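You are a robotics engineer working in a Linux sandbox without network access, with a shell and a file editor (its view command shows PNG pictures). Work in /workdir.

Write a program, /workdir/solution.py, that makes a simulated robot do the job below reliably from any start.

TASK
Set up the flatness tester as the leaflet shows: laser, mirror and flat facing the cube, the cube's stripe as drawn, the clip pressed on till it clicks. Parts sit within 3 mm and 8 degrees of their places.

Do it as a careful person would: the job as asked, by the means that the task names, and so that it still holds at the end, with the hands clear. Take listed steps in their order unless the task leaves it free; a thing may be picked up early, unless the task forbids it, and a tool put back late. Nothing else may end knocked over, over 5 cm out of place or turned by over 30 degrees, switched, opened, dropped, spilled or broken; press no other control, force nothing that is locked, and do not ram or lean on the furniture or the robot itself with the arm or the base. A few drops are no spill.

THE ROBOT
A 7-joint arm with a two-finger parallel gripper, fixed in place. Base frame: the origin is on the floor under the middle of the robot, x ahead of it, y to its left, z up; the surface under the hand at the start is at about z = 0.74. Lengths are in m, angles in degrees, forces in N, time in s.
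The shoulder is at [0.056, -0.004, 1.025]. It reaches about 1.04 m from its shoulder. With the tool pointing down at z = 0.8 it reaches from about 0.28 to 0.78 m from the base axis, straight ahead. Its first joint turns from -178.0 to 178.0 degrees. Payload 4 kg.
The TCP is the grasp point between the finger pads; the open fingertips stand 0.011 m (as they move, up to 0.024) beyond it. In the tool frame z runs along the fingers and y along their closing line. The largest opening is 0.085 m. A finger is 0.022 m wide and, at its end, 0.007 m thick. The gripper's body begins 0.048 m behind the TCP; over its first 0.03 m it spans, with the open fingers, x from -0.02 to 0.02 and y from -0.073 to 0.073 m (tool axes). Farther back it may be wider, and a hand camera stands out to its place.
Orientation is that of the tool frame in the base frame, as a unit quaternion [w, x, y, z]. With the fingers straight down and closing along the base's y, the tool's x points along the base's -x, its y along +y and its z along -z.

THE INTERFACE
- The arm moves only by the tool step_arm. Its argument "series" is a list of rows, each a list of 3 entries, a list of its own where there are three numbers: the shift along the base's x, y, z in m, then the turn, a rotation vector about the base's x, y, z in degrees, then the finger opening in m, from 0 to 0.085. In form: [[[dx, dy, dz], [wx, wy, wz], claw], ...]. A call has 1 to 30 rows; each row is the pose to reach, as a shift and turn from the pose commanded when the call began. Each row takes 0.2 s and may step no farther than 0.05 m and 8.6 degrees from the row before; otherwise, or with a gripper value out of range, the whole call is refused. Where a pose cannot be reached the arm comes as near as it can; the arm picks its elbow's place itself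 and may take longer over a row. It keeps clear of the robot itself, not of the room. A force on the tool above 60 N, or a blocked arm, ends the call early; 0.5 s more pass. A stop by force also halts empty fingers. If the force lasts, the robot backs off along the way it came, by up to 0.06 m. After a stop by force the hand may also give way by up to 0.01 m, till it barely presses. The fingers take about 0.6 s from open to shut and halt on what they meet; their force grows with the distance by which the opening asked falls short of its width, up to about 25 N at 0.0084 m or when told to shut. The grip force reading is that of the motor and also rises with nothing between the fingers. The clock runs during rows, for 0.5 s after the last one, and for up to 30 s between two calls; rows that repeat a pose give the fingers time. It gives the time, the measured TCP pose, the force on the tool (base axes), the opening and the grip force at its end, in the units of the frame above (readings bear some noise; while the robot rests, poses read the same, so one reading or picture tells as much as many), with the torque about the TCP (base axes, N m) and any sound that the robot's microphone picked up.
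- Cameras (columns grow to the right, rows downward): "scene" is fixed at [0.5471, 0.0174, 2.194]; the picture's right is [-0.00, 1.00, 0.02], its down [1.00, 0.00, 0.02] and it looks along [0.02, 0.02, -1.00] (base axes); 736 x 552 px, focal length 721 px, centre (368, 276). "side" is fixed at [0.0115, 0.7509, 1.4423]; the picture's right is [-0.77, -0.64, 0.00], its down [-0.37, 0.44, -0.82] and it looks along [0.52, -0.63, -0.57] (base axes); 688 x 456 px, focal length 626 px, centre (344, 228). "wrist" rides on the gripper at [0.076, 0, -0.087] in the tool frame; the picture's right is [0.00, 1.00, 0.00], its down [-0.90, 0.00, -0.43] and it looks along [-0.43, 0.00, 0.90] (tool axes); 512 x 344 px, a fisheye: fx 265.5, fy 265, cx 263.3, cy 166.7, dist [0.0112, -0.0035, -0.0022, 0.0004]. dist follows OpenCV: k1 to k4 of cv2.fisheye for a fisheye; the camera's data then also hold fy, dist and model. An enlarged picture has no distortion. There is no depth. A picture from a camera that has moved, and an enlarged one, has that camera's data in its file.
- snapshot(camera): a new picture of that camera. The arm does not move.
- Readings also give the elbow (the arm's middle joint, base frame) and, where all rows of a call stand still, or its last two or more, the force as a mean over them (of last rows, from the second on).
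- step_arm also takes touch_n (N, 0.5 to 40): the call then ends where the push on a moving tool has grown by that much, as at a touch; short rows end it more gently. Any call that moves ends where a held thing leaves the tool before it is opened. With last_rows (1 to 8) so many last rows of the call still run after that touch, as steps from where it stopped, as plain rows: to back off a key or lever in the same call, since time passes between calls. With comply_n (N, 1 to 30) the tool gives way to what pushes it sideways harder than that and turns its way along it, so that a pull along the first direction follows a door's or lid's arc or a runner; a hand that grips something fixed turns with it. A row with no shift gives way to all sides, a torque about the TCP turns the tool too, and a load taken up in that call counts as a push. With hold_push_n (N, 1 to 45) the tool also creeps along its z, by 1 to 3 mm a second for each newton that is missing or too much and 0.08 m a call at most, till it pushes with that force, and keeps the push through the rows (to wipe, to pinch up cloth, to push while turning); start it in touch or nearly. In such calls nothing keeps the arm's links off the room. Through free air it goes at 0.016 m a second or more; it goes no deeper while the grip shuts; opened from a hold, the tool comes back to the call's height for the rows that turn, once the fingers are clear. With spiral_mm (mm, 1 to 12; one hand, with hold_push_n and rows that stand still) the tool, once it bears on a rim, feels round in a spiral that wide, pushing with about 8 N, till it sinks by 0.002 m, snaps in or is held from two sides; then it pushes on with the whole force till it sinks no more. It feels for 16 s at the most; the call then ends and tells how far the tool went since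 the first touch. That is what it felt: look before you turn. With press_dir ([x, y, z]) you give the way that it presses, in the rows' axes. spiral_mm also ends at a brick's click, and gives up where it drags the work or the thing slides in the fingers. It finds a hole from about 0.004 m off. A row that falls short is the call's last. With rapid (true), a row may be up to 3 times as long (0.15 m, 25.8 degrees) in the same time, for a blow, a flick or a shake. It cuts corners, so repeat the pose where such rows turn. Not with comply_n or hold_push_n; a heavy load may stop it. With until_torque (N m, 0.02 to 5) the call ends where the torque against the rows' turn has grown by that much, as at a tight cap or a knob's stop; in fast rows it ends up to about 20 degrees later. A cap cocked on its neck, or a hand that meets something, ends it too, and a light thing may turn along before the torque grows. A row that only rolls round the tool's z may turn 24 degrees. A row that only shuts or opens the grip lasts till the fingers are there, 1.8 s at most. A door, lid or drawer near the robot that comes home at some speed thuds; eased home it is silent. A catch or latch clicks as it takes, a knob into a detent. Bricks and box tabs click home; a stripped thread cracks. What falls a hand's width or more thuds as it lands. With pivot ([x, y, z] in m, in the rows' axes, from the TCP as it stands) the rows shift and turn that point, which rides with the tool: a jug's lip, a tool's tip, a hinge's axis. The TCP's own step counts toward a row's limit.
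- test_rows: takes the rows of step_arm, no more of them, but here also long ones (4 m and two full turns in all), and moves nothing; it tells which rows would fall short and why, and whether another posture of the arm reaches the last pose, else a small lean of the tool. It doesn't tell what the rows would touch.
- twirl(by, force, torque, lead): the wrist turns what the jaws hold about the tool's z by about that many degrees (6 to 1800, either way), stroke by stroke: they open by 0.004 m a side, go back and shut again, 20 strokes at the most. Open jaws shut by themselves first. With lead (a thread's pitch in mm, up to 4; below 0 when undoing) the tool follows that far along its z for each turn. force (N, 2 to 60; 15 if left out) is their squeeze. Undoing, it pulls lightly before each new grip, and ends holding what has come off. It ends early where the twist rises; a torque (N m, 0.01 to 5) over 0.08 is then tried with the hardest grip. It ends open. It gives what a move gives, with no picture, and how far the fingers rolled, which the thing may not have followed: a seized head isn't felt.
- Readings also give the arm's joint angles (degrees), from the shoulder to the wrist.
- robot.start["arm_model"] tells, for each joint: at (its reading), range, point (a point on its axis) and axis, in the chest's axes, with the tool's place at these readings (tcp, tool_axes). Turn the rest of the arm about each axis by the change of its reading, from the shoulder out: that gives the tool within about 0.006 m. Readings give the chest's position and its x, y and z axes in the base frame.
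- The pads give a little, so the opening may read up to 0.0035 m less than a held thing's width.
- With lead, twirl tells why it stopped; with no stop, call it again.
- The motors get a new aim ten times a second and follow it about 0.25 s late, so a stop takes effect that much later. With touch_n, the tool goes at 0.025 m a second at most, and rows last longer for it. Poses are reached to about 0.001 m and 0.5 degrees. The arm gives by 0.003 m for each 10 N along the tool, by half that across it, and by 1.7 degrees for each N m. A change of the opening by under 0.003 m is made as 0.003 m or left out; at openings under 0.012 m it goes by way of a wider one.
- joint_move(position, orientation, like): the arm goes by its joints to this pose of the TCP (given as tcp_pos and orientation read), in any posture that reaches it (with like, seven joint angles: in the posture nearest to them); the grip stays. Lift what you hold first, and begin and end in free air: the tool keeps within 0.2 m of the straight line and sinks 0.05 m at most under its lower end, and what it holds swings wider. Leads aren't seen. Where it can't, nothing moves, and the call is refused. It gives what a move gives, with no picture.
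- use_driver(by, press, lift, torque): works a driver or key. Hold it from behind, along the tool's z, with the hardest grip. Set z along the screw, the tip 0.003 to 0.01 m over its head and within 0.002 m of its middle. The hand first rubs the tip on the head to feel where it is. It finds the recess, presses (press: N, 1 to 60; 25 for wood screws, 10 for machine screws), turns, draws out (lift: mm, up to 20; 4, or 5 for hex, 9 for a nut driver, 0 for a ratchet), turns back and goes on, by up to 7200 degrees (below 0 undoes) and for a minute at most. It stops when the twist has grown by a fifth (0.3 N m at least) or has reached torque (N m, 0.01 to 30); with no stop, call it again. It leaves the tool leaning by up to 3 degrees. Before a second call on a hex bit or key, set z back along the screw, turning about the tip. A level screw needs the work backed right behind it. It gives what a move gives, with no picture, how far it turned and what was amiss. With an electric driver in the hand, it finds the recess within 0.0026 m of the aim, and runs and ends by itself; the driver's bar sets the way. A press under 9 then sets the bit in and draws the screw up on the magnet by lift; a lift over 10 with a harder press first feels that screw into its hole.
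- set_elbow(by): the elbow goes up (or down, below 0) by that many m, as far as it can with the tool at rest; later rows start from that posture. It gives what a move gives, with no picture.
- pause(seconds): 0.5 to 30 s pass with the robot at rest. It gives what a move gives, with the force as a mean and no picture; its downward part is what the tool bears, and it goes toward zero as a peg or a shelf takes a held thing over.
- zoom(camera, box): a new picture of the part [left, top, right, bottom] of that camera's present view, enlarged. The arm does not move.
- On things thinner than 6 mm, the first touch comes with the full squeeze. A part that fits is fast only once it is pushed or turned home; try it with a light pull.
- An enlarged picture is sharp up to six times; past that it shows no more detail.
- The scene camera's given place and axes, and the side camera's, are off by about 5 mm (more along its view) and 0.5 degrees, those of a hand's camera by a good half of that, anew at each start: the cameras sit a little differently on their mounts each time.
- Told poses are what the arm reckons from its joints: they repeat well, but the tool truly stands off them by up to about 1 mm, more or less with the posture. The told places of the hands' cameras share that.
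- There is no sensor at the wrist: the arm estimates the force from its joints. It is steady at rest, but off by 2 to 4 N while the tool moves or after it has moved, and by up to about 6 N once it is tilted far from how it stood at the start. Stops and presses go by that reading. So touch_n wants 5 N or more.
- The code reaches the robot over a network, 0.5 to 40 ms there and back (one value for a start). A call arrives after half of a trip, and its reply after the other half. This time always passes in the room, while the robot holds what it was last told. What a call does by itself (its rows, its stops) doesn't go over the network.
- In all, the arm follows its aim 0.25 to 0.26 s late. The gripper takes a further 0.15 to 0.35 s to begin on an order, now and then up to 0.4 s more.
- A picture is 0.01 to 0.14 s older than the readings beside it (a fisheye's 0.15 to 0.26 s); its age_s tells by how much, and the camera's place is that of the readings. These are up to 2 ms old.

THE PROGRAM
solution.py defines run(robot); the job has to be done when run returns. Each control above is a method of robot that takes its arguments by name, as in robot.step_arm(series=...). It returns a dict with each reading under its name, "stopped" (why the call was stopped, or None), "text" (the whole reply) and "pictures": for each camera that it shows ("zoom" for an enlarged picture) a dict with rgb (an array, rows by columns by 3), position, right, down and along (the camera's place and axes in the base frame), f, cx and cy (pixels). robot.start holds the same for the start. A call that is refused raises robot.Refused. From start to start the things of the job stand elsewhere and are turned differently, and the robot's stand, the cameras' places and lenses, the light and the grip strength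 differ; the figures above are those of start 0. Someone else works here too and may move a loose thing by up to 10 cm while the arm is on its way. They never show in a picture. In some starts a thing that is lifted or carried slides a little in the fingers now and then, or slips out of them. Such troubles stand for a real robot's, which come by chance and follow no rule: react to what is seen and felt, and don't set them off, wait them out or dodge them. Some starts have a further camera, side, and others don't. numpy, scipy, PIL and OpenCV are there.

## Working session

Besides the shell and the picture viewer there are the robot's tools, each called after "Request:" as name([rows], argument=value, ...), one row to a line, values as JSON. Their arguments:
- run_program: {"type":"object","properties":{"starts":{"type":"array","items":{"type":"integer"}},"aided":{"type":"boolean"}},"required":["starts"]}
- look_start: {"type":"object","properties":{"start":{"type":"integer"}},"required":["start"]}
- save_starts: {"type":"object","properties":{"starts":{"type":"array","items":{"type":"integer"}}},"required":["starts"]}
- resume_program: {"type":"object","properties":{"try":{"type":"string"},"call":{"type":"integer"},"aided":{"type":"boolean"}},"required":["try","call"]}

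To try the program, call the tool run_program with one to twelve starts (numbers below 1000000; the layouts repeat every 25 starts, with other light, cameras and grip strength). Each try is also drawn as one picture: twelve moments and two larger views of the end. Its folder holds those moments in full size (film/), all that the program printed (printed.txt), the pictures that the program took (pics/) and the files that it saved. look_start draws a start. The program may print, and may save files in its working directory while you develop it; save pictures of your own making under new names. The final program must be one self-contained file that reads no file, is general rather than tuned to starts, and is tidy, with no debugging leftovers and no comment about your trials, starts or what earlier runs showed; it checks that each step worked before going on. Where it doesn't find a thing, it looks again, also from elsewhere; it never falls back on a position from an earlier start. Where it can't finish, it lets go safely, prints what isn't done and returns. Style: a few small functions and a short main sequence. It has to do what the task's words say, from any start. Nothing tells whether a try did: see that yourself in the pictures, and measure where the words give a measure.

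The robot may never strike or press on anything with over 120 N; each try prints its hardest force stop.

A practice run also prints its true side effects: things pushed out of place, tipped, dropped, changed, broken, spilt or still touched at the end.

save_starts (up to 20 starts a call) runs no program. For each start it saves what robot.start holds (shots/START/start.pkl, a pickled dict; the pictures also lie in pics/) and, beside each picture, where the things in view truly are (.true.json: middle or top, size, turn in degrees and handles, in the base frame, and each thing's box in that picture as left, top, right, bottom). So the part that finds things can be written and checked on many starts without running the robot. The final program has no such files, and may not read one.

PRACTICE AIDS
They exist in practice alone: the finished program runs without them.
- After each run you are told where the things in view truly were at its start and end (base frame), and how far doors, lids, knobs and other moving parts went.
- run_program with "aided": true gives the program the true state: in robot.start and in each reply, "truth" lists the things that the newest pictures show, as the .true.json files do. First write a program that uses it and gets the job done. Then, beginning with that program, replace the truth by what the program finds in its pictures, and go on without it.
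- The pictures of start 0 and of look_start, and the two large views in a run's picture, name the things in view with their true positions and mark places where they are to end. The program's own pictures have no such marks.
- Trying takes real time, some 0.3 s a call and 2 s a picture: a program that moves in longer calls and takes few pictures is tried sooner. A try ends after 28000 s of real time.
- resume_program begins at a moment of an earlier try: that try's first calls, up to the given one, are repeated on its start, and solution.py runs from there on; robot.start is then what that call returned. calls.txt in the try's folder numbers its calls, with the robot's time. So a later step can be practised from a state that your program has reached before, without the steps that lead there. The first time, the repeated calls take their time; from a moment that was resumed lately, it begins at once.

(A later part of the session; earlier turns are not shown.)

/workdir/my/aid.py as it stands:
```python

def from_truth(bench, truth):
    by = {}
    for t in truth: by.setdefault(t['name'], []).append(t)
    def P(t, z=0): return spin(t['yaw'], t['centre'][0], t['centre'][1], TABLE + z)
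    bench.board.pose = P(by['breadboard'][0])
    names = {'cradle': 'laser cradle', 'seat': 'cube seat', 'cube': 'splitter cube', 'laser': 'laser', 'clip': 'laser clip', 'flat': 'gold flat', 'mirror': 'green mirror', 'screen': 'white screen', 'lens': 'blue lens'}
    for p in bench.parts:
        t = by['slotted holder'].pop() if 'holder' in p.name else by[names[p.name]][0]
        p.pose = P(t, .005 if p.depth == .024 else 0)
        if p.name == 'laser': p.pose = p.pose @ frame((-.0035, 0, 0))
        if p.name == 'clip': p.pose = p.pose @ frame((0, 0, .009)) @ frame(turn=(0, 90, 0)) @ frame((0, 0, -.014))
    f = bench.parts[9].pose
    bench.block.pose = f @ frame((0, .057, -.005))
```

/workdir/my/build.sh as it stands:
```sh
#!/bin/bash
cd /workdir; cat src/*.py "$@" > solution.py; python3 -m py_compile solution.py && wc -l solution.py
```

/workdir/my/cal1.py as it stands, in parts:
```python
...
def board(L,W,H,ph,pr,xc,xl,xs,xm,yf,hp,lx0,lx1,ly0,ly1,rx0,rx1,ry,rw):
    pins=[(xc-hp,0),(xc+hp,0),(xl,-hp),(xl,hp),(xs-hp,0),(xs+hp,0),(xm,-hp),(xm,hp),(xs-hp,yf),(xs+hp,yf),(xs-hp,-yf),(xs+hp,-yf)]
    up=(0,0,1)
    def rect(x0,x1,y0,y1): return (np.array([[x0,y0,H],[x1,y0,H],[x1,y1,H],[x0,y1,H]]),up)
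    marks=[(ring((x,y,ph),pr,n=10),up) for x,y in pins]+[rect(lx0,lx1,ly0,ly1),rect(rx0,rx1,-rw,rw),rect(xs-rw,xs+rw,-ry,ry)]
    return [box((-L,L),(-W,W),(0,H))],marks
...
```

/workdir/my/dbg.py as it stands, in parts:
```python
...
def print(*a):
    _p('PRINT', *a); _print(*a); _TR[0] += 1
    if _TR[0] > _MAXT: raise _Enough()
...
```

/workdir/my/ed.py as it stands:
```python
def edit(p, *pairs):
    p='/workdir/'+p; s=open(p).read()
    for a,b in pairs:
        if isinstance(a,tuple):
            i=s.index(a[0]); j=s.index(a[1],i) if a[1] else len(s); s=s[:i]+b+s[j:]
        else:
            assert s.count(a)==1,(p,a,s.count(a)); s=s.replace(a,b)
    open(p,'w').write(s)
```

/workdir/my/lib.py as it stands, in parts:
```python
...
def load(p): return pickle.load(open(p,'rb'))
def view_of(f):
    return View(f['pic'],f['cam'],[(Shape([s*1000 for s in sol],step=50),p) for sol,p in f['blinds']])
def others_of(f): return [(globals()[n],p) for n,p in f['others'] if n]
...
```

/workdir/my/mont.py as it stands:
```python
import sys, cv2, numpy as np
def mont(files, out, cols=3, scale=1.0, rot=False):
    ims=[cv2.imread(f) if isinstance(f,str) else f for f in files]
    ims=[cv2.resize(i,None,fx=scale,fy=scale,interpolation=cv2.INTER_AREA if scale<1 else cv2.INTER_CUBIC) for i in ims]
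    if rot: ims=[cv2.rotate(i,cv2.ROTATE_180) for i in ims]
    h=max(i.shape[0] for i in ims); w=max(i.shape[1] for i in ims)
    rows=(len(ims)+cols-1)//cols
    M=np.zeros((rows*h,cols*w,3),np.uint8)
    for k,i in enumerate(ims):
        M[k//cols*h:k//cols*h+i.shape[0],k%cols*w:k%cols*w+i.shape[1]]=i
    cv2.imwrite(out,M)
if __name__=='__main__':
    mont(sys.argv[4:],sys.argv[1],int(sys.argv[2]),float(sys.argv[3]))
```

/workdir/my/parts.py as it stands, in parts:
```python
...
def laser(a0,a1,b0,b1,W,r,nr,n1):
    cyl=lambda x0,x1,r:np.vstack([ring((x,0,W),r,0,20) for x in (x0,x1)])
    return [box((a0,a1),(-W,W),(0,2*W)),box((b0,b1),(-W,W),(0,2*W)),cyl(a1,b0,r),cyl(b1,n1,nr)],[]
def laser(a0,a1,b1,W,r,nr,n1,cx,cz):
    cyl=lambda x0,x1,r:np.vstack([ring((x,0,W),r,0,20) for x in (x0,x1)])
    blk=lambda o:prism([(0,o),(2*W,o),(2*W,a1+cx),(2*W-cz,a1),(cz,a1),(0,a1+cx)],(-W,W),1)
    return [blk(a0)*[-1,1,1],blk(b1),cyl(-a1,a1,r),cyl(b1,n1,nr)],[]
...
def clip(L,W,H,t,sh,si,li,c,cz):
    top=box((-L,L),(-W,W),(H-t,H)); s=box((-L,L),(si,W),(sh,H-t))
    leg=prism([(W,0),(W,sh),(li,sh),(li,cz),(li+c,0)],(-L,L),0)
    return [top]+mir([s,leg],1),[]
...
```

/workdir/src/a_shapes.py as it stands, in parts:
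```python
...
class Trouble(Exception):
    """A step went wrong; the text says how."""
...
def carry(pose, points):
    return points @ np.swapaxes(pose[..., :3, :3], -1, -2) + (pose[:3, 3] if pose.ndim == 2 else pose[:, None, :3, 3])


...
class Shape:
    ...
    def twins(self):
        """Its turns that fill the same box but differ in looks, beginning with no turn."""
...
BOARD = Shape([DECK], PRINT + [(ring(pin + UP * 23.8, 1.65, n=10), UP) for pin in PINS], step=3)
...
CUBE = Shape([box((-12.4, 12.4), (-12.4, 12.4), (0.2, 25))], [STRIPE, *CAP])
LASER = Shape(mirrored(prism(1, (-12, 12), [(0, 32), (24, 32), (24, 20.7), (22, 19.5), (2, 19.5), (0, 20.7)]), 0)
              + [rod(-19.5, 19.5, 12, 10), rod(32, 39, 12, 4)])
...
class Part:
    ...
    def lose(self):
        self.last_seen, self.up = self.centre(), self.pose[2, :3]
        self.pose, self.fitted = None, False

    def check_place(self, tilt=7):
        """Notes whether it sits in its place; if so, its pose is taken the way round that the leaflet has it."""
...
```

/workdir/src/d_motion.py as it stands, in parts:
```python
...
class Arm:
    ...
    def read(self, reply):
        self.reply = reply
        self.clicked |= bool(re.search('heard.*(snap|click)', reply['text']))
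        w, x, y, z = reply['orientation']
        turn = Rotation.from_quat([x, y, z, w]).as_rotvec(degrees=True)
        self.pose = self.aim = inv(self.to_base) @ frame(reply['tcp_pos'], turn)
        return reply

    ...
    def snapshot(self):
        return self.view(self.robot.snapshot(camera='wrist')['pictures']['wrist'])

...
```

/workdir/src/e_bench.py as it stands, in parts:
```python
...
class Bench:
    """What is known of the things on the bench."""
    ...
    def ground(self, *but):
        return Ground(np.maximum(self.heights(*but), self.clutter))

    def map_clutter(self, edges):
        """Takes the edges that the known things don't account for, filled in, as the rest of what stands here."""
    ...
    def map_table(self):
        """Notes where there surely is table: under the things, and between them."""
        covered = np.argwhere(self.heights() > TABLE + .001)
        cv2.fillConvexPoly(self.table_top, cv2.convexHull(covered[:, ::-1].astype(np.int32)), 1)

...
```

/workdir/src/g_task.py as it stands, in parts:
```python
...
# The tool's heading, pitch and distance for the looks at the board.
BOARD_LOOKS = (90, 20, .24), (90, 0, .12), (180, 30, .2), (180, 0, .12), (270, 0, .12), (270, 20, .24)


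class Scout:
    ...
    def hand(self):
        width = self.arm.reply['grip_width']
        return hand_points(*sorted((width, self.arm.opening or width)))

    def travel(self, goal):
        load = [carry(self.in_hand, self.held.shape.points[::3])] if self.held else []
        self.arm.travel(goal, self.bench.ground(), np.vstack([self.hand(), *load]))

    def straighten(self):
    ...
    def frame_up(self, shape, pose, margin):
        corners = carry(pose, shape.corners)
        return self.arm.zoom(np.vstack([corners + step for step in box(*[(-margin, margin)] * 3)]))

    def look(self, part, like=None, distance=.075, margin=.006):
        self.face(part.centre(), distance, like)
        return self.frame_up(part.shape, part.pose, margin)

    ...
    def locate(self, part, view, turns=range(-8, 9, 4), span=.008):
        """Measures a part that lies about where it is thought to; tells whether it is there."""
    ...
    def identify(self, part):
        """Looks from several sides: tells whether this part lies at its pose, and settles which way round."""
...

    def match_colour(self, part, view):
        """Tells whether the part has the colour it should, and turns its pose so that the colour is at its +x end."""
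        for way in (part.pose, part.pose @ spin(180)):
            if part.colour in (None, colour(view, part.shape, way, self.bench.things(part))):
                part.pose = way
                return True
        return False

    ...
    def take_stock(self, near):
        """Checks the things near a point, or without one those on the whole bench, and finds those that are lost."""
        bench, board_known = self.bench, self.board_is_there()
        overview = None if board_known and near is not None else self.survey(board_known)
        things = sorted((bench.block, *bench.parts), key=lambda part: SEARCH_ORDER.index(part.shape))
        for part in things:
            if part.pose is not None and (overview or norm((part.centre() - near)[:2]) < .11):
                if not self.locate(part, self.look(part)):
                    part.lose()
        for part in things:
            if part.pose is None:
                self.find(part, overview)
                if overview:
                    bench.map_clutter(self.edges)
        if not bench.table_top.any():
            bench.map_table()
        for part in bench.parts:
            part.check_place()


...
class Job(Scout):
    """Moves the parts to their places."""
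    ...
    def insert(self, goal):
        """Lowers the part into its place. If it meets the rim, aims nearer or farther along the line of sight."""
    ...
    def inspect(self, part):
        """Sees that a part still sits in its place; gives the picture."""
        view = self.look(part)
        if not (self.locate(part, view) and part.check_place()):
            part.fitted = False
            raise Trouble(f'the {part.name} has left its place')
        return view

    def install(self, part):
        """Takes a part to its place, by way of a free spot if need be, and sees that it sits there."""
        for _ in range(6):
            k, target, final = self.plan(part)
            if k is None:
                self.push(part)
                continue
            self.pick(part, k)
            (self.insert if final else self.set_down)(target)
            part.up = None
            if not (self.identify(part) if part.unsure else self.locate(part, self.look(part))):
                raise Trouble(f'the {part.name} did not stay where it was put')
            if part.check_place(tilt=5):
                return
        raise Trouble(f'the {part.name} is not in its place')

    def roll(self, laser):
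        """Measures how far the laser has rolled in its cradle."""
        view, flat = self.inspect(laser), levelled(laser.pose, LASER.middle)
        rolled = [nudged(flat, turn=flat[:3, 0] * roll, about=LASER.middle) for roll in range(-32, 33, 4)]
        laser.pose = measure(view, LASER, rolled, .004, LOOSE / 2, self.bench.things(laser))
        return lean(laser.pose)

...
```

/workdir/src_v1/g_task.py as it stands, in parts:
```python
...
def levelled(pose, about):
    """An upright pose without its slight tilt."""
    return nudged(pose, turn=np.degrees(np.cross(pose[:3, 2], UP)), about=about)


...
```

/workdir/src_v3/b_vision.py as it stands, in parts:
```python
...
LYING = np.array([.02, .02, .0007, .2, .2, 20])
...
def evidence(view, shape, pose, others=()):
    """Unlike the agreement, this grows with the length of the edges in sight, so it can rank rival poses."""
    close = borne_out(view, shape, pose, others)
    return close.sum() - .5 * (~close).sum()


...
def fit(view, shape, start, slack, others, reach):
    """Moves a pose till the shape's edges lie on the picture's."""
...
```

```bash
cd /workdir; cat > my/t47.py <<'E'
__name__='x'
exec(open('/workdir/my/lib.py').read())
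import glob
from collections import defaultdict
runs=sorted(glob.glob('/workdir/runs/02[3-9]_*/fits.pkl'))
res=defaultdict(list); TW={}
for r in runs:
    F=load(r); lastn=F[-1]['n']
    for f in F:
        if f['caller']=='locate' and f['n']>lastn-22 and f['score']>.4:
            sh=globals()[f['name']]; tw=TW.setdefault(f['name'],None)
            if tw is None: tw=TW[f['name']]=sh.twins()
            v,o=view_of(f),others_of(f)
            ev=[evidence(v,sh,fit(v,sh,f['pose']@t,LYING/10,o,0),o) for t in tw]
            res[f['name']].append((round(ev[0]-max(ev[1:],default=0)),round(float(f['score']),2),r.split('/')[3][:3]+r.split('/')[3][9:],f['n']))
for k,v in res.items(): print(k,len(TW[k]),len(v),'min score',min(x[1] for x in v),sorted(v)[:6],'median',np.median([x[0] for x in v]))
E
time python3 my/t47.py
```

```text
LASER 4 54 min score 0.43 [(42, 0.46, '02328', 119), (48, 0.77, '02326', 127), (52, 0.48, '02326', 124), (52, 0.74, '02328', 123), (52, 0.79, '028147', 103), (53, 0.43, '02357', 106)] median 72.0
CRADLE 4 15 min score 0.7 [(62, 0.75, '02328', 125), (62, 0.78, '02335', 108), (63, 0.7, '02326', 130), (69, 0.8, '02334', 126), (70, 0.77, '02947', 122), (74, 0.82, '02972', 136)] median 76.0
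SEAT 4 16 min score 0.79 [(8, 0.87, '02357', 113), (30, 0.81, '02326', 131), (30, 0.81, '029147', 134), (32, 0.88, '028147', 92), (32, 0.89, '028147', 102), (34, 0.82, '02947', 123)] median 36.5
CUBE 12 16 min score 0.61 [(-8, 0.61, '02972', 138), (60, 0.83, '02839', 124), (62, 0.92, '02939', 127), (68, 0.86, '02847', 99), (68, 0.95, '02327', 124), (77, 0.95, '029147', 135)] median 83.0
CLIP 2 15 min score 0.61 [(50, 0.67, '029147', 137), (81, 0.61, '02328', 129), (91, 0.65, '02357', 116), (94, 0.89, '02972', 141), (108, 0.93, '02847', 100), (114, 0.94, '028147', 106)] median 116.0
HOLDER 2 65 min score 0.65 [(102, 0.91, '02334', 132), (106, 0.9, '02329', 119), (107, 0.91, '02329', 121), (117, 0.87, '02335', 114), (118, 0.65, '02355', 116), (124, 0.67, '02355', 119)] median 169.0
FACED_PLATE 4 32 min score 0.77 [(-8, 0.88, '02355', 122), (-6, 0.92, '028147', 98), (-4, 0.95, '02329', 122), (-2, 0.93, '02847', 92), (0, 0.88, '02839', 131), (0, 0.89, '02335', 117)] median 26.5
CLEAR_PLATE 2 44 min score 0.8 [(-1, 0.9, '02839', 133), (0, 0.9, '02326', 141), (2, 0.91, '02334', 137), (3, 0.91, '02335', 119), (6, 0.87, '02939', 136), (6, 0.88, '02357', 124)] median 59.5
BLOCK 1 2 min score 0.95 [(146, 0.95, '028147', 97), (150, 0.95, '02847', 91)] median 148.0
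real	0m20.943s
user	0m20.678s
sys	0m0.359s
```

```bash
cd /workdir; cat > /tmp/e.py <<'E'
exec(open('my/ed.py').read())
edit('src/g_task.py',
("""        load = [carry(self.in_hand, self.held.shape.points[::3])] if self.held else []
        self.arm.travel(goal, self.bench.ground(), np.vstack([self.hand(), *load]))
""","""        points = self.hand()
        if self.held:
            load = carry(self.in_hand, self.held.shape.points[::4])
            points = np.vstack([points, load, *(load - SAG * tool[2, :3] for tool in (self.arm.pose, goal))])
        self.arm.travel(goal, self.bench.ground(), points)
"""),
("""(270, 0, .12), (270, 20, .24)
""","""(270, 0, .12), (270, 20, .24)
SAG = .025                                           # how far a carried part may slide down in the fingers
"""),
("""    def match_colour(self, part, view):""",'''    def confirm(self, part):
        """Tells whether a part lies about where it is thought to. A cube may have rolled over on the spot."""
        return self.identify(part) if part.unsure or part.shape is CUBE else self.locate(part, self.look(part))

    def match_colour(self, part, view):'''),
("""                if not self.locate(part, self.look(part)):
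                    part.lose()""","""                if not self.confirm(part):
                    part.lose()"""),
(('''        """Sees that a part still sits in its place; gives the picture."""''',"    def install"),
'''        if not (self.confirm(part) and part.check_place()):
            part.fitted = False
            raise Trouble(f'the {part.name} has left its place')

'''),
("""if not (self.identify(part) if part.unsure else self.locate(part, self.look(part))):""","""if not self.confirm(part):"""),
("""        view, flat = self.inspect(laser), levelled(laser.pose, LASER.middle)
""","""        self.inspect(laser)
        view, flat = self.frame_up(LASER, laser.pose, .006), levelled(laser.pose, LASER.middle)
"""))
E
python3 /tmp/e.py; cat my/mkstate.py; grep -h "unsure" runs/02[0-9]_*/log.txt | wc -l;  grep -h "unsure" runs/02[0-9]_*/log.txt | grep find | cut -c1-120 | head; tail -4 runs/029_start72/calls.txt
```

```text
# mkstate.py RUN : writes my/state.py, which preloads the bench from that run's end (dev only)
import sys,pickle,base64,glob,numpy as np
R='/workdir/runs/'+sys.argv[1]+'/'
e=pickle.load(open(R+'end.pkl','rb'))
if 'mount' not in e:
    v=pickle.load(open(sorted(glob.glob(R+'survey*.pkl'))[-1],'rb'))['views'][0]; e['mount']=np.linalg.inv(v['tool'])@v['cam']
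open('/workdir/my/state.py','w').write('''
import base64 as _b64
_ST = _pk.loads(_b64.b64decode(%r))
_init2 = Job.__init__
def init2(self, robot):
    robot.start = dict(robot.pause(seconds=.5), pictures=robot.snapshot(camera='wrist')['pictures'])
    _init2(self, robot); b = self.bench; self.arm.mount = _ST['mount']
    for p in (b.board, b.block, *b.parts): p.pose, p.last_seen, p.fitted = _ST[p.name]
Job.__init__ = init2
''' % base64.b64encode(pickle.dumps(e)).decode())
3
426 915.0 s zoom
427 916.2 s step_arm
428 917.1 s step_arm
429 921.8 s step_arm
```

```bash
cd /workdir; cat > my/mkstate.py <<'E'
# mkstate.py RUN [clicked]: writes my/state.py, which preloads the bench from that run's end (dev only)
import sys,pickle,base64,glob,zlib,numpy as np
R='/workdir/runs/'+sys.argv[1]+'/'
e=pickle.load(open(R+'end.pkl','rb')); e['clicked']=len(sys.argv)>2
exec(open('/workdir/my/lib.py').read())
s=load(R+'survey1.pkl'); b=Bench(); first={}
for f in load(R+'fits.pkl'):
    if f['caller']=='best': break
    if f['caller']=='locate' and f['score']>.6: first[tuple(np.round(f['pose'][:2,3]/.02))]=f
b.board.pose=e['board'][0]; b.things=lambda *but:[(globals()[f['name']],f['pose']) for f in first.values()]+[(BOARD,b.board.pose)]
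b.map_clutter(s['edges']); b.map_table(); e['clutter'],e['table_top']=b.clutter,b.table_top
open('/workdir/my/state.py','w').write('''
import base64 as _b64, zlib as _z
_ST = _pk.loads(_z.decompress(_b64.b64decode(%r)))
_init2 = Job.__init__
def init2(self, robot):
    robot.start = dict(robot.pause(seconds=.5), pictures=robot.snapshot(camera='wrist')['pictures'] | robot.snapshot(camera='scene')['pictures'])
    _init2(self, robot); b = self.bench; self.arm.mount = _ST['mount']; self.arm.clicked = _ST['clicked']
    b.clutter, b.table_top = _ST['clutter'], _ST['table_top']
    for p in (b.board, b.block, *b.parts): p.pose, p.last_seen, p.fitted = _ST[p.name]; p.up = None
    _ts = self.take_stock; n = [0]
    def ts(near):
        n[0] += 1
        if n[0] > 1: _ts(near)
    self.take_stock = ts
Job.__init__ = init2
''' % base64.b64encode(zlib.compress(pickle.dumps(e))).decode())
E
python3 my/mkstate.py 029_start72 1; my/build.sh my/dbg.py my/state.py
```

```text
1730 solution.py
```

Request:
resume_program(try="029_start72", call=429)

```text
start 72: the program ran to its end; ended at 1218 s after 161 calls; force stops 0; side effects: none; picture: runs/032_start72/film.png
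truly, at the start (base frame, m): breadboard middle [0.406, -0.563, 0.752], turned -137.0 degrees; slotted holder middle [-0.022, -0.628, 0.757], turned -92.0 degrees; gold flat middle [0.201, -0.671, 0.768], turned -154.0 degrees; slotted holder middle [0.088, -0.494, 0.757], turned -32.0 degrees; blue lens middle [0.218, -0.705, 0.768], turned -154.0 degrees; slotted holder middle [0.349, -0.848, 0.757], turned 96.0 degrees; white screen middle [0.235, -0.74, 0.768], turned -154.0 degrees; slotted holder middle [0.124, -0.604, 0.757], turned -123.0 degrees; green mirror middle [0.251, -0.774, 0.768], turned -154.0 degrees; cube seat middle [0.174, -0.486, 0.753], turned -77.0 degrees; splitter cube middle [0.546, -0.388, 0.752], turned 156.0 degrees; laser cradle middle [0.304, -0.398, 0.756], turned -179.0 degrees; laser middle [0.667, -0.356, 0.752], turned 142.0 degrees; laser clip middle [0.303, -0.311, 0.749], turned 139.0 degrees; slotted block middle [0.226, -0.722, 0.749], turned -154.0 degrees
truly, at the end (base frame, m): breadboard middle [0.406, -0.563, 0.752], turned -137.0 degrees; slotted holder middle [0.336, -0.533, 0.773], turned -137.0 degrees; gold flat middle [0.432, -0.635, 0.789], turned -137.0 degrees; slotted holder middle [0.432, -0.635, 0.773], turned 43.0 degrees; blue lens middle [0.43, -0.541, 0.789], turned 134.0 degrees; slotted holder middle [0.43, -0.541, 0.773], turned -46.0 degrees; white screen middle [0.336, -0.533, 0.789], turned -137.0 degrees; slotted holder middle [0.327, -0.637, 0.773], turned -47.0 degrees; green mirror middle [0.327, -0.637, 0.789], turned 133.0 degrees; cube seat middle [0.384, -0.583, 0.769], turned -137.0 degrees; splitter cube middle [0.384, -0.583, 0.788], turned -137.0 degrees; laser cradle middle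 [0.477, -0.496, 0.772], turned -138.0 degrees; laser middle [0.475, -0.498, 0.788], turned -139.0 degrees; laser clip middle [0.477, -0.496, 0.79], turned 42.0 degrees; slotted block middle [0.226, -0.722, 0.749], turned -154.0 degrees
Looking again: the cube has left its place
The flatness tester is set up.
```

```bash
cd /workdir; grep -v 'mv\|fit#' runs/032_start72/log.txt | cut -c1-220 | grep -v 'TAKE_HOLD\|MEASURE\|RELEASE' | head -50; cat my/chk.py; python3 - <<'E'
import cv2,glob,numpy as np
fs=sorted(glob.glob('/workdir/runs/032_start72/f*CUBE*.jpg')); fs=[f for f in fs if 'locate' in f]
fs=fs[::max(1,len(fs)//7)][:7]+sorted(glob.glob('/workdir/runs/032_start72/f*BOARD.jpg'))[-1:]
ims=[cv2.resize(cv2.imread(f),(330,330)) for f in fs]; ims+= [ims[0]*0]*(8-len(ims))
cv2.imwrite('/workdir/my/m1.png',np.vstack([np.hstack(ims[:4]),np.hstack(ims[4:8])]))
E
```

```text
[ 383] FREE_HAND
[ 385] LEVEL laser
[ 403] IDENTIFY cube
[ 408]  -> identify False [722.8  86.  776.3] [-68.2   0.    0.2] 
[ 408] PRINT Looking again: the cube has left its place
[ 408] FREE_HAND
[ 411] TAKE_STOCK
[ 432] IDENTIFY cube
[ 437]  -> identify False [722.8  86.  776.3] [-68.2   0.    0.2] 
[ 451] FIND cube
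[ 451] LOOK_AROUND
[ 465] IDENTIFY cube
[ 473]  -> identify False [639.3 121.1 756. ] [21.3  0.   0.4] 
[ 473] IDENTIFY cube
[ 477]  -> identify False [639.3 121.  756. ] [111.3  -0.2   0.2] 
[ 477] IDENTIFY cube
[ 482]  -> identify False [721.6  87.2 777.3] [-68.1   0.1  -0.3] 
[ 499] IDENTIFY cube
[ 514]  -> identify False [645.5 123.5 769. ] [-88.1 -89.8 109.2] 
[ 514] IDENTIFY cube
[ 525]  -> identify False [642.6 101.5 776.4] [-158.5   -5.5   85.4] unsure
[ 525] IDENTIFY cube
[ 531]  -> identify False [719.   28.1 768.4] [-166.9  -89.9    7.8] unsure
[ 531] IDENTIFY cube
[ 536]  -> identify False [719.1  27.9 768.3] [112.1  -0.   89.9] unsure
[ 555] IDENTIFY cube
[ 570]  -> identify False [721.1  94.1 793.5] [-38.7 -89.8 150.4] unsure
[ 570] IDENTIFY cube
[ 596]  -> identify True [723.1  86.8 802.8] [ -67.9   16.3 -179.7] unsure
[ 596]  -> find None [723.1  86.8 802.8] [ -67.9   16.3 -179.7] unsure
[ 596] INSTALL cube
[ 604]  plan cube axis 0 costs 1.6 [('3.5', 1.2, [-177.0, 48.0, -25.0]), ('2.0', 0.0, [110.0, -40.0, 0.0])] tcp [ 0.  20.5 -9.8] [498.3  66.2 752.4] [-160.    0.   90.] (False,)
[ 604] PICK cube
[ 615] STRAIGHTEN
[ 619] UNTWIST
[ 620]  -> J [-66.5, 12.4, 2.8, 96.3, -1.1, 56.3, 1.1]
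[ 633] SET_DOWN
[ 644]  -> held True [ 4.1  0.1 23. ] [ 90.2   0.2 -50. ]
[ 651] IDENTIFY cube
[ 658]  -> identify True [482.5  73.7 752. ] [109.8   0.4  89.7] 
[ 665]  plan cube axis 0 costs 1.9 [('2.0', 0.5, [-160.0, -40.0, 1.0]), ('6.1', 0.5, [-158.0, 50.0, -0.0])] tcp [ 0.  22.  36.3] [721.6  87.2 775.3] [111.9  -0.1   0.3] (True,)
[ 665] PICK cube
[ 677] INSERT
[ 683] STRAIGHTEN
[ 686] UNTWIST
[ 687]  -> J [-68.4, 12.5, 0.2, 96.1, -0.1, 56.3, 0.4]
[ 693]  -> held True [-16.2  -0.3  45. ] [ -90.    -0.3 -129.9]
[ 701] IDENTIFY cube
[ 713]  -> identify True [718.1  84.2 777.6] [-67.8  -2.3 -16.3] 
[ 713]  plan cube axis 0 costs 1.2 [('0.0', 0.0, [-158.0, -1.0, 2.0]), ('0.3', 0.5, [-158.0, 15.0, -0.0])] tcp [ 0.  -7.8 41.7] [721.7  86.9 775.2] [-68.1   0.   -0. ] (True,)
import re,sys,numpy as np
PL={'laser cradle':(-98,0,.772,0,180),'cube seat':(30,0,.769,0,180),'splitter cube':(30,0,.788,0,180),'laser':(-94.5,0,.788,0,360),
    'laser clip':(-98,0,.790,0,180),'gold flat':(30,70,.789,0,360),'green mirror':(108,0,.789,-90,360),'white screen':(30,-70,.789,0,180),'blue lens':(-33,0,.789,90,180)}
H=[(30,70,.773,0,180),(108,0,.773,-90,180),(30,-70,.773,0,180),(-33,0,.773,90,180)]
for line in sys.stdin:
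    if not line.strip(): continue
    tag,rest=line.split(':',1)
    it=[(n.strip(),np.array([float(x),float(y),float(z)]),float(t)) for n,x,y,z,t in re.findall(r'([a-z ]+?) middle \[(\S+), (\S+), (\S+)\], turned (\S+)',rest)]
    _,b,bt=it[0]; a=np.radians(bt); R=np.array([[np.cos(a),-np.sin(a)],[np.sin(a),np.cos(a)]])
    def err(p,t,g): return (np.linalg.norm(np.r_[p[:2]-b[:2]-R@np.array(g[:2])/1000,p[2]-g[2]])*1000, abs((t-bt-g[3]+g[4]/2)%g[4]-g[4]/2))
    E=[(n,*(err(p,t,PL[n]) if n in PL else min(err(p,t,g) for g in H))) for n,p,t in it if n in PL or n=='slotted holder']
    print(tag,len(E),'parts; worst mm %s %.1f'%max(E,key=lambda e:e[1])[:2],'; worst deg',max(E,key=lambda e:e[2])[::2])
```

View /workdir/my/m1.png

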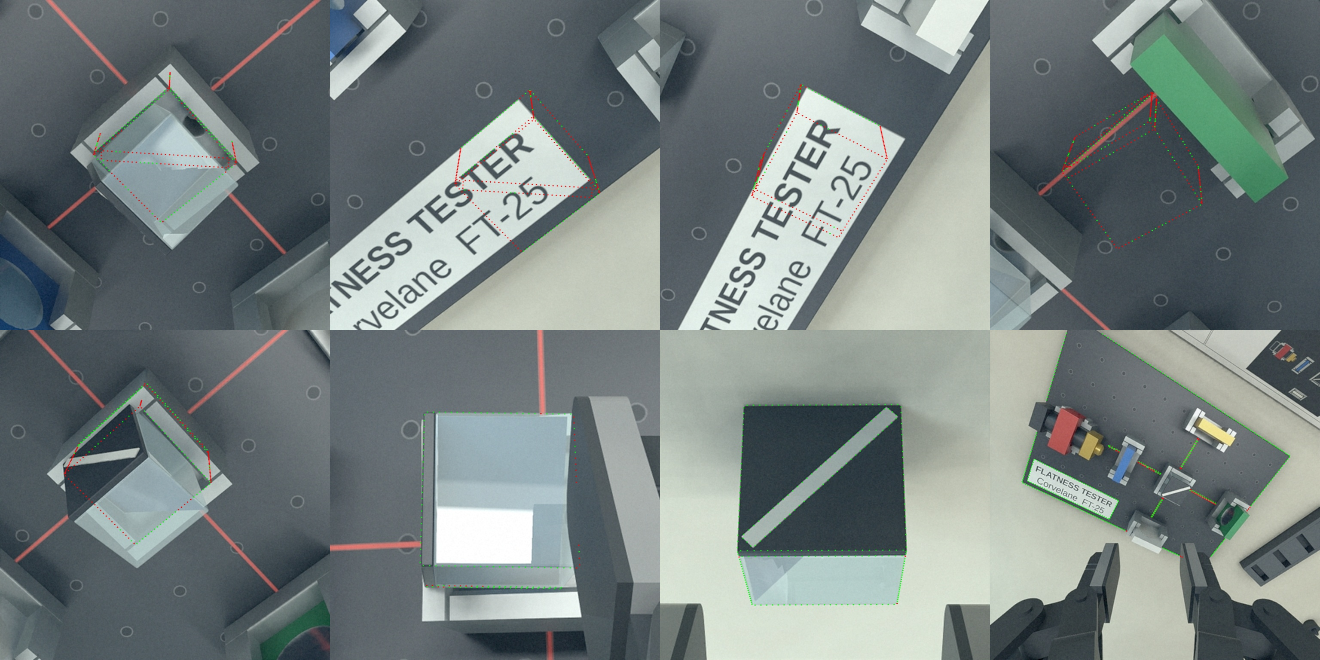

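```bash
cd /workdir; my/build.sh my/dbg.py
```

```text
1715 solution.py
```

Request:
run_program(starts=[72,97,64,67,69,73])

```text
start 72: the program ran to its end; ended at 895 s after 425 calls; force stops 0; side effects: none; picture: runs/033_start72/film.png
truly, at the start (base frame, m): breadboard middle [0.406, -0.563, 0.752], turned -137.0 degrees; slotted holder middle [-0.022, -0.628, 0.757], turned -92.0 degrees; gold flat middle [0.201, -0.671, 0.768], turned -154.0 degrees; slotted holder middle [0.088, -0.494, 0.757], turned -32.0 degrees; blue lens middle [0.218, -0.705, 0.768], turned -154.0 degrees; slotted holder middle [0.349, -0.848, 0.757], turned 96.0 degrees; white screen middle [0.235, -0.74, 0.768], turned -154.0 degrees; slotted holder middle [0.124, -0.604, 0.757], turned -123.0 degrees; green mirror middle [0.251, -0.774, 0.768], turned -154.0 degrees; cube seat middle [0.174, -0.486, 0.753], turned -77.0 degrees; splitter cube middle [0.546, -0.388, 0.752], turned 156.0 degrees; laser cradle middle [0.304, -0.398, 0.756], turned -179.0 degrees; laser middle [0.667, -0.356, 0.752], turned 142.0 degrees; laser clip middle [0.303, -0.311, 0.749], turned 139.0 degrees; slotted block middle [0.226, -0.722, 0.749], turned -154.0 degrees
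truly, at the end (base frame, m): breadboard middle [0.406, -0.563, 0.752], turned -137.0 degrees; slotted holder middle [0.336, -0.533, 0.773], turned 43.0 degrees; gold flat middle [0.432, -0.635, 0.789], turned -137.0 degrees; slotted holder middle [0.432, -0.635, 0.773], turned 43.0 degrees; blue lens middle [0.43, -0.541, 0.789], turned 133.0 degrees; slotted holder middle [0.43, -0.54, 0.773], turned -47.0 degrees; white screen middle [0.336, -0.533, 0.789], turned -137.0 degrees; slotted holder middle [0.327, -0.637, 0.773], turned 133.0 degrees; green mirror middle [0.327, -0.638, 0.789], turned 133.0 degrees; cube seat middle [0.383, -0.583, 0.769], turned -137.0 degrees; splitter cube middle [0.383, -0.584, 0.788], turned 43.0 degrees; laser cradle middle [0.477, -0.496, 0.772], turned -137.0 degrees; laser middle [0.474, -0.498, 0.788], turned -137.0 degrees; laser clip middle [0.477, -0.496, 0.79], turned 42.0 degrees; slotted block middle [0.226, -0.723, 0.749], turned -154.0 degrees
Looking again: stopped in row 6: the held thing left the tool; the commanded pose is now the measured one
The flatness tester is set up.

start 97: the program ran to its end; ended at 965 s after 461 calls; force stops 0; side effects: none; picture: runs/033_start97/film.png
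truly, at the start (base frame, m): breadboard middle [0.406, -0.563, 0.752], turned -137.0 degrees; slotted holder middle [-0.022, -0.628, 0.757], turned -92.0 degrees; gold flat middle [0.201, -0.671, 0.768], turned -154.0 degrees; slotted holder middle [0.088, -0.494, 0.757], turned -32.0 degrees; blue lens middle [0.218, -0.705, 0.768], turned -154.0 degrees; slotted holder middle [0.349, -0.848, 0.757], turned 96.0 degrees; white screen middle [0.235, -0.74, 0.768], turned -154.0 degrees; slotted holder middle [0.124, -0.604, 0.757], turned -123.0 degrees; green mirror middle [0.251, -0.774, 0.768], turned -154.0 degrees; cube seat middle [0.174, -0.486, 0.753], turned -77.0 degrees; splitter cube middle [0.546, -0.388, 0.752], turned 156.0 degrees; laser cradle middle [0.304, -0.398, 0.756], turned -179.0 degrees; laser middle [0.667, -0.356, 0.752], turned 142.0 degrees; laser clip middle [0.303, -0.311, 0.749], turned 139.0 degrees; slotted block middle [0.226, -0.722, 0.749], turned -154.0 degrees
truly, at the end (base frame, m): breadboard middle [0.406, -0.563, 0.752], turned -137.0 degrees; slotted holder middle [0.336, -0.532, 0.773], turned 43.0 degrees; gold flat middle [0.431, -0.635, 0.789], turned -137.0 degrees; slotted holder middle [0.327, -0.637, 0.773], turned -47.0 degrees; blue lens middle [0.43, -0.54, 0.789], turned 134.0 degrees; slotted holder middle [0.43, -0.54, 0.773], turned -47.0 degrees; white screen middle [0.335, -0.532, 0.789], turned -137.0 degrees; slotted holder middle [0.431, -0.635, 0.773], turned 43.0 degrees; green mirror middle [0.327, -0.638, 0.789], turned 133.0 degrees; cube seat middle [0.384, -0.583, 0.769], turned -137.0 degrees; splitter cube middle [0.384, -0.583, 0.788], turned -137.0 degrees; laser cradle middle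 [0.477, -0.496, 0.772], turned -137.0 degrees; laser middle [0.475, -0.497, 0.788], turned -137.0 degrees; laser clip middle [0.477, -0.496, 0.79], turned 43.0 degrees; slotted block middle [0.226, -0.722, 0.749], turned -154.0 degrees
Looking again: stopped in row 4: the held thing left the tool; the commanded pose is now the measured one
Looking again: stopped in row 26: the held thing left the tool; the commanded pose is now the measured one
The flatness tester is set up.

start 64: the program ran to its end; ended at 807 s after 379 calls; force stops 0; side effects: none; picture: runs/033_start64/film.png
truly, at the start (base frame, m): breadboard middle [0.626, 0.076, 0.752], turned -89.0 degrees; slotted holder middle [0.814, -0.197, 0.757], turned 169.0 degrees; gold flat middle [0.61, -0.161, 0.768], turned -121.0 degrees; slotted holder middle [0.458, -0.094, 0.757], turned -79.0 degrees; blue lens middle [0.642, -0.18, 0.768], turned -121.0 degrees; slotted holder middle [0.351, -0.129, 0.757], turned 151.0 degrees; white screen middle [0.675, -0.2, 0.768], turned -121.0 degrees; slotted holder middle [0.525, -0.19, 0.757], turned 145.0 degrees; green mirror middle [0.707, -0.22, 0.768], turned -121.0 degrees; cube seat middle [0.764, 0.303, 0.753], turned -91.0 degrees; splitter cube middle [0.31, 0.182, 0.752], turned 146.0 degrees; laser cradle middle [0.474, 0.172, 0.756], turned -40.0 degrees; laser middle [0.432, 0.069, 0.752], turned 125.0 degrees; laser clip middle [0.61, 0.326, 0.749], turned -116.0 degrees
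truly, at the end (base frame, m): breadboard middle [0.626, 0.076, 0.752], turned -89.0 degrees; slotted holder middle [0.626, 0.108, 0.773], turned -180.0 degrees; gold flat middle [0.696, 0.046, 0.789], turned -89.0 degrees; slotted holder middle [0.557, 0.044, 0.773], turned -89.0 degrees; blue lens middle [0.626, 0.108, 0.789], turned -180.0 degrees; slotted holder middle [0.628, -0.033, 0.773], turned -178.0 degrees; white screen middle [0.557, 0.044, 0.789], turned -89.0 degrees; slotted holder middle [0.697, 0.046, 0.773], turned 91.0 degrees; green mirror middle [0.628, -0.033, 0.789], turned -178.0 degrees; cube seat middle [0.627, 0.046, 0.769], turned -89.0 degrees; splitter cube middle [0.627, 0.046, 0.788], turned 91.0 degrees; laser cradle middle [0.625, 0.174, 0.772], turned -88.0 degrees; laser middle [0.624, 0.17, 0.788], turned -88.0 degrees; laser clip middle [0.625, 0.174, 0.79], turned 92.0 degrees; slotted block middle [0.659, -0.19, 0.749], turned -121.0 degrees; leaflet middle [0.859, 0.048, 0.873], turned -93.0 degrees
The flatness tester is set up.

start 67: the program ran to its end; ended at 895 s after 425 calls; force stops 0; side effects: none; picture: runs/033_start67/film.png
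truly, at the start (base frame, m): breadboard middle [0.611, -0.172, 0.752], turned 88.0 degrees; slotted holder middle [0.754, -0.503, 0.757], turned -125.0 degrees; gold flat middle [0.592, -0.39, 0.768], turned -73.0 degrees; slotted holder middle [0.528, -0.484, 0.757], turned -43.0 degrees; blue lens middle [0.628, -0.38, 0.768], turned -73.0 degrees; slotted holder middle [0.414, -0.348, 0.757], turned -118.0 degrees; white screen middle [0.665, -0.369, 0.768], turned -73.0 degrees; slotted holder middle [0.374, -0.443, 0.757], turned 142.0 degrees; green mirror middle [0.701, -0.358, 0.768], turned -73.0 degrees; cube seat middle [0.763, 0.122, 0.753], turned 28.0 degrees; splitter cube middle [0.455, -0.138, 0.752], turned -156.0 degrees; laser cradle middle [0.498, 0.042, 0.756], turned -118.0 degrees; laser middle [0.632, 0.038, 0.752], turned 7.0 degrees; laser clip middle [0.381, -0.001, 0.749], turned -71.0 degrees; slotted block middle [0.646, -0.374, 0.749], turned -73.0 degrees; leaflet middle [0.857, -0.161, 0.873], turned -91.0 degrees
truly, at the end (base frame, m): breadboard middle [0.611, -0.172, 0.752], turned 88.0 degrees; slotted holder middle [0.61, -0.205, 0.773], turned -2.0 degrees; gold flat middle [0.541, -0.14, 0.789], turned 89.0 degrees; slotted holder middle [0.682, -0.144, 0.773], turned -91.0 degrees; blue lens middle [0.611, -0.205, 0.789], turned 178.0 degrees; slotted holder middle [0.614, -0.064, 0.773], turned -1.0 degrees; white screen middle [0.682, -0.144, 0.789], turned -91.0 degrees; slotted holder middle [0.542, -0.14, 0.773], turned -91.0 degrees; green mirror middle [0.614, -0.064, 0.789], turned -1.0 degrees; cube seat middle [0.612, -0.142, 0.769], turned -92.0 degrees; splitter cube middle [0.612, -0.141, 0.788],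 turned -92.0 degrees; laser cradle middle [0.609, -0.27, 0.772], turned -92.0 degrees; laser middle [0.609, -0.266, 0.788], turned 88.0 degrees; laser clip middle [0.609, -0.27, 0.79], turned 88.0 degrees; slotted block middle [0.646, -0.374, 0.749], turned -73.0 degrees; leaflet middle [0.857, -0.161, 0.873], turned -91.0 degrees
Looking again: stopped in row 11: the held thing left the tool; the commanded pose is now the measured one
The flatness tester is set up.

start 69: the program ran to its end; ended at 758 s after 378 calls; force stops 0; side effects: none; picture: runs/033_start69/film.png
truly, at the start (base frame, m): breadboard middle [0.598, 0.03, 0.752], turned -89.0 degrees; slotted holder middle [0.437, -0.066, 0.757], turned 18.0 degrees; gold flat middle [0.493, -0.238, 0.768], turned -90.0 degrees; slotted holder middle [0.724, -0.402, 0.757], turned 146.0 degrees; blue lens middle [0.531, -0.238, 0.768], turned -90.0 degrees; slotted holder middle [0.698, -0.209, 0.757], turned -1.0 degrees; white screen middle [0.569, -0.238, 0.768], turned -90.0 degrees; slotted holder middle [0.726, -0.274, 0.757], turned -28.0 degrees; green mirror middle [0.607, -0.238, 0.768], turned -90.0 degrees; cube seat middle [0.525, 0.321, 0.753], turned 44.0 degrees; splitter cube middle [0.716, 0.278, 0.752], turned 178.0 degrees; laser cradle middle [0.648, 0.342, 0.756], turned -59.0 degrees; laser middle [0.4, 0.014, 0.752], turned 153.0 degrees; laser clip middle [0.335, 0.153, 0.749], turned 2.0 degrees; blue plug middle [0.433, 0.363, 0.747], turned 0.0 degrees; green plug middle [0.386, 0.363, 0.747], turned 0.0 degrees
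truly, at the end (base frame, m): breadboard middle [0.598, 0.03, 0.752], turned -89.0 degrees; slotted holder middle [0.601, -0.078, 0.773], turned 2.0 degrees; gold flat middle [0.67, 0.001, 0.789], turned -88.0 degrees; slotted holder middle [0.529, -0.001, 0.773], turned -89.0 degrees; blue lens middle [0.597, 0.063, 0.789], turned 1.0 degrees; slotted holder middle [0.669, 0.002, 0.773], turned 91.0 degrees; white screen middle [0.53, -0.001, 0.789], turned -89.0 degrees; slotted holder middle [0.597, 0.063, 0.773], turned -179.0 degrees; green mirror middle [0.601, -0.078, 0.789], turned -178.0 degrees; cube seat middle [0.599, 0.0, 0.769], turned 92.0 degrees; splitter cube middle [0.599, 0.001, 0.788], turned 92.0 degrees; laser cradle middle [0.596, 0.128, 0.772], turned -88.0 degrees; laser middle [0.597, 0.126, 0.788], turned -88.0 degrees; laser clip middle [0.596, 0.128, 0.79], turned 92.0 degrees; slotted block middle [0.55, -0.238, 0.749], turned -90.0 degrees; leaflet middle [0.869, -0.023, 0.873], turned -89.0 degrees
The flatness tester is set up.

start 73: the program ran to its end; ended at 745 s after 360 calls; force stops 0; side effects: none; picture: runs/033_start73/film.png
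truly, at the start (base frame, m): breadboard middle [0.616, 0.222, 0.752], turned -90.0 degrees; slotted holder middle [0.421, 0.07, 0.757], turned -97.0 degrees; gold flat middle [0.616, -0.025, 0.768], turned -63.0 degrees; slotted holder middle [0.854, -0.028, 0.757], turned 3.0 degrees; blue lens middle [0.65, -0.008, 0.768], turned -63.0 degrees; slotted holder middle [0.42, 0.158, 0.757], turned -11.0 degrees; white screen middle [0.684, 0.009, 0.768], turned -63.0 degrees; slotted holder middle [0.405, -0.019, 0.757], turned -49.0 degrees; green mirror middle [0.718, 0.026, 0.768], turned -63.0 degrees; cube seat middle [0.686, 0.422, 0.753], turned -148.0 degrees; splitter cube middle [0.343, 0.321, 0.752], turned 109.0 degrees; laser cradle middle [0.619, 0.442, 0.756], turned -27.0 degrees; laser middle [0.413, 0.254, 0.752], turned -7.0 degrees; laser clip middle [0.478, 0.555, 0.749], turned -173.0 degrees
truly, at the end (base frame, m): breadboard middle [0.616, 0.222, 0.752], turned -90.0 degrees; slotted holder middle [0.686, 0.191, 0.773], turned -91.0 degrees; gold flat middle [0.687, 0.191, 0.789], turned -91.0 degrees; slotted holder middle [0.616, 0.255, 0.773], turned -2.0 degrees; blue lens middle [0.616, 0.255, 0.789], turned -2.0 degrees; slotted holder middle [0.615, 0.114, 0.773], turned 180.0 degrees; white screen middle [0.546, 0.192, 0.789], turned -91.0 degrees; slotted holder middle [0.546, 0.192, 0.773], turned -91.0 degrees; green mirror middle [0.615, 0.114, 0.789], turned 179.0 degrees; cube seat middle [0.616, 0.192, 0.769], turned -91.0 degrees; splitter cube middle [0.616, 0.193, 0.788], turned -91.0 degrees; laser cradle middle [0.617, 0.32, 0.772], turned -90.0 degrees; laser middle [0.618, 0.318, 0.788], turned -90.0 degrees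; laser clip middle [0.617, 0.32, 0.79], turned -90.0 degrees; slotted block middle [0.667, 0.0, 0.749], turned -63.0 degrees; disk rest middle [0.505, -0.155, 0.752], turned 90.0 degrees
The flatness tester is set up.
```

```bash
cd /workdir; for d in runs/033_*; do echo $d; grep -A9 'IDENTIFY cube' $d/log.txt | grep 'CUBE' | sed 's/.*score \([0-9.]*\).*/\1/' | tr '\n' ' '; grep -c 'identify False' $d/log.txt; done; ls runs/033_start72/pics | tail -4; cat > my/last.py <<'E'
# last.py RUNPREFIX... : the last enlarged picture (the whole board) of each run
import sys,glob,cv2,numpy as np
sys.path.insert(0,'/workdir/my')
from mont import mont
ims=[]
for pre in sys.argv[2:]:
    for d in sorted(glob.glob(f'/workdir/runs/{pre}*')):
        f=sorted(glob.glob(d+'/pics/*zoom*.png'),key=lambda s:int(s.split('/')[-1].split('_')[0]))[-1]
        im=cv2.imread(f); im=np.clip(255*(im/255.)**.75,0,255).astype(np.uint8); im=cv2.resize(im,(500,500),interpolation=cv2.INTER_AREA)
        cv2.putText(im,d.split('/')[-1],(4,18),0,.6,(0,0,255),2); ims.append(im)
mont(ims,'/workdir/my/m1.png',int(sys.argv[1]))
E
python3 my/last.py 3 033_
```

```text
runs/033_start64
0.88 0.96 0.93 0.94 0.92 0.92 2
runs/033_start67
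0.84 0.82 0.90 0.91 0.89 0.91 0.87 0.92 9
runs/033_start69
0.94 0.96 0.89 0.93 0.90 0.91 1
runs/033_start72
0.94 0.95 0.89 0.93 0.93 0.94 0
runs/033_start73
0.84 0.91 0.90 0.93 0.91 0.90 0
runs/033_start97
0.83 0.94 0.90 0.92 0.90 0.92 0
459_zoom.json
459_zoom.png
461_zoom.json
461_zoom.png
```

View /workdir/my/m1.png

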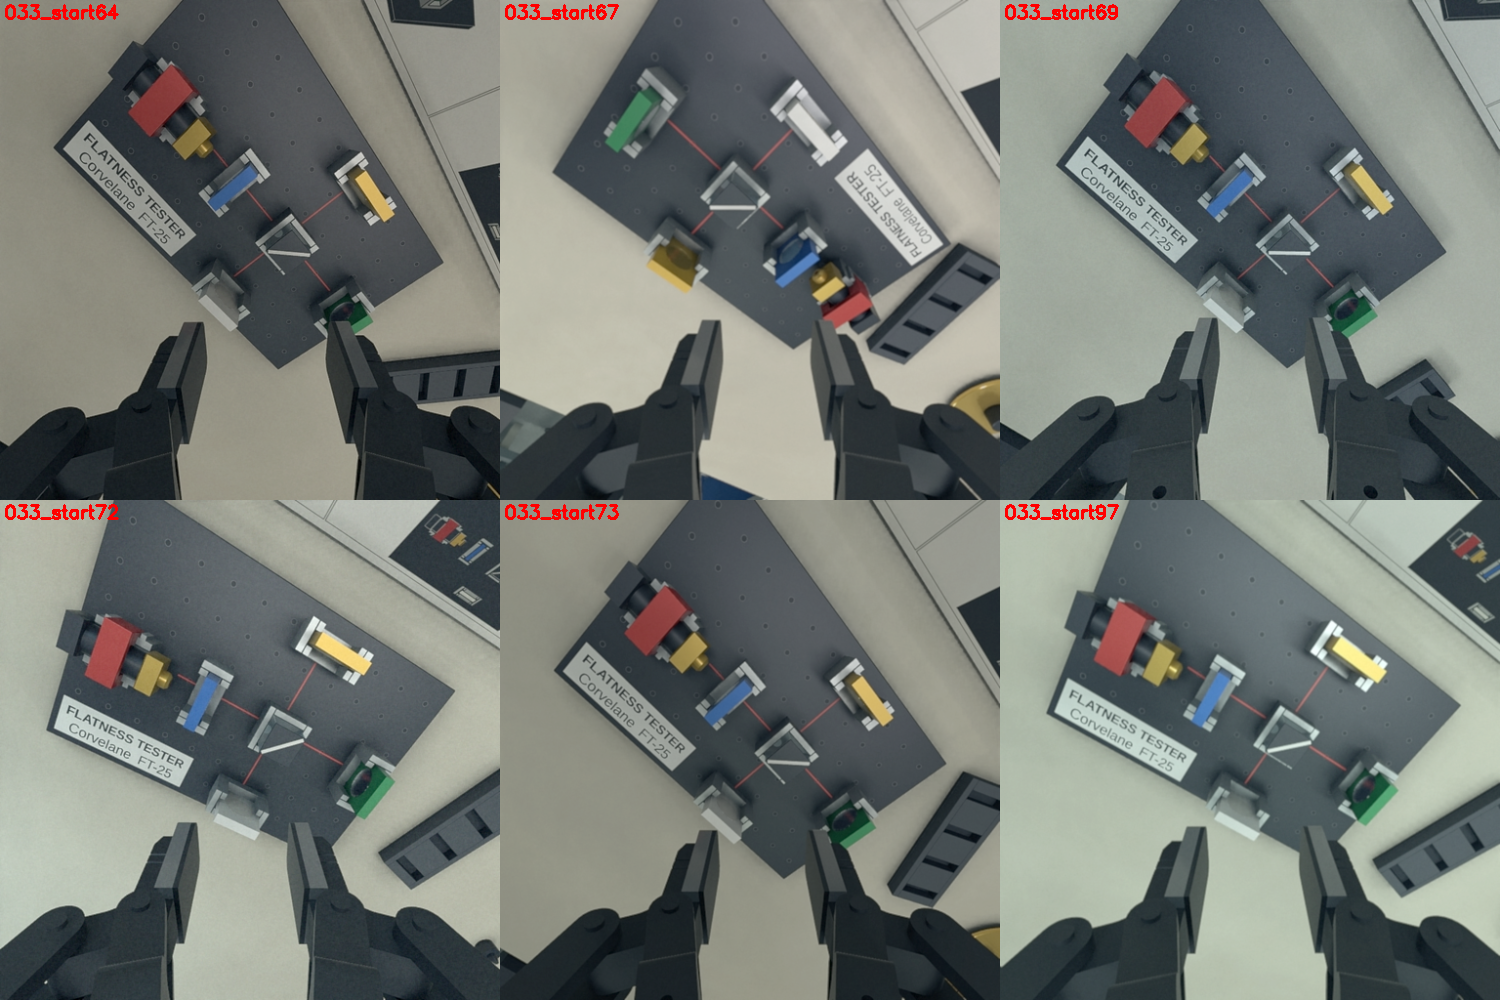

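```bash
cd /workdir; grep -v 'mv\|fit#' runs/033_start67/log.txt | cut -c1-150 | grep -A38 'PRINT Looking' | grep -v 'IDENTIFY\|TAKE_HOLD\|MEASURE\|RELEASE'; sed -i 's/(500,500)/(SZ,SZ)/; s/^ims=\[\]/ims=[]; SZ=1500\/\/int(sys.argv[1])/' my/last.py; python3 my/last.py 4 026_start1 026_start2[0134]; ls -d runs/02[5-7]_*
```

```text
[ 804] PRINT Looking again: stopped in row 11: the held thing left the tool; the commanded pose is now the measured one
[ 804] FREE_HAND
[ 807] TAKE_STOCK
[ 829]  -> identify True [616.1 123.4 776.6] [-64.3   0.    0.1] 
[ 829] FIND laser
[ 829] LOOK_AROUND
[ 865]  -> identify False [690.   94.9 756.5] [106.   -0.1   0.1] 
[ 873]  -> identify False [690.2  94.8 756.2] [106.1  -0.    0.1] 
[ 883]  -> identify False [689.7  94.3 756.3] [-73.9  -0.   -0.1] 
[ 888]  -> identify False [690.1  95.8 756.6] [106.   -0.    0.1] 
[ 894]  -> identify False [730.9 263.9 772.2] [   4.4  -89.8 -171.9] 
[ 899]  -> identify False [730.9 264.  772.2] [  10.2  -89.8 -177.7] 
[ 930]  -> identify True [678.6  91.5 768.2] [105.9   0.   90.3] 
[ 930]  -> find None [678.6  91.5 768.2] [105.9   0.   90.3] 
[ 930] INSTALL laser
[ 939]  plan laser axis 2 costs 5.5 [('2.6', 1.2, [106.0, 45.0, 0.0]), ('2.6', 0.7, [150.0, -45.0, -0.0])] tcp [-4.9 19.9 12. ] [484.  -52.4 772. ] [-
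[ 939] PICK laser
[ 959] SET_DOWN
[ 970]  -> held True [-17.7  11.7  10.2] [-179.6   45.1  -89.8]
[ 994]  plan laser axis 1 costs 2.0 [('2.6', 0.0, [-120.0, -45.0, -0.0]), ('2.6', 1.2, [116.0, 45.0, 0.0])] tcp [36.1  0.  33.3] [670.3   8.3 776.2] [
[ 994] PICK laser
[1013] INSERT
[1030]  -> held True [ 0.4  0.3 50.5] [-179.8   48.  -179.4]
[1044] INSTALL clip
[1057]  plan clip axis 1 costs 2.8 [('2.6', 0.7, [136.0, -45.0, 0.0]), ('2.6', 1.2, [115.0, 45.0, 0.0])] tcp [19.   0.  38.6] [669.2   7.9 775.5] [115
runs/025_start12
runs/025_start13
runs/025_start14
runs/025_start15
runs/025_start16
runs/026_start17
runs/026_start18
runs/026_start19
runs/026_start20
runs/026_start21
runs/026_start22
runs/026_start23
runs/026_start24
```

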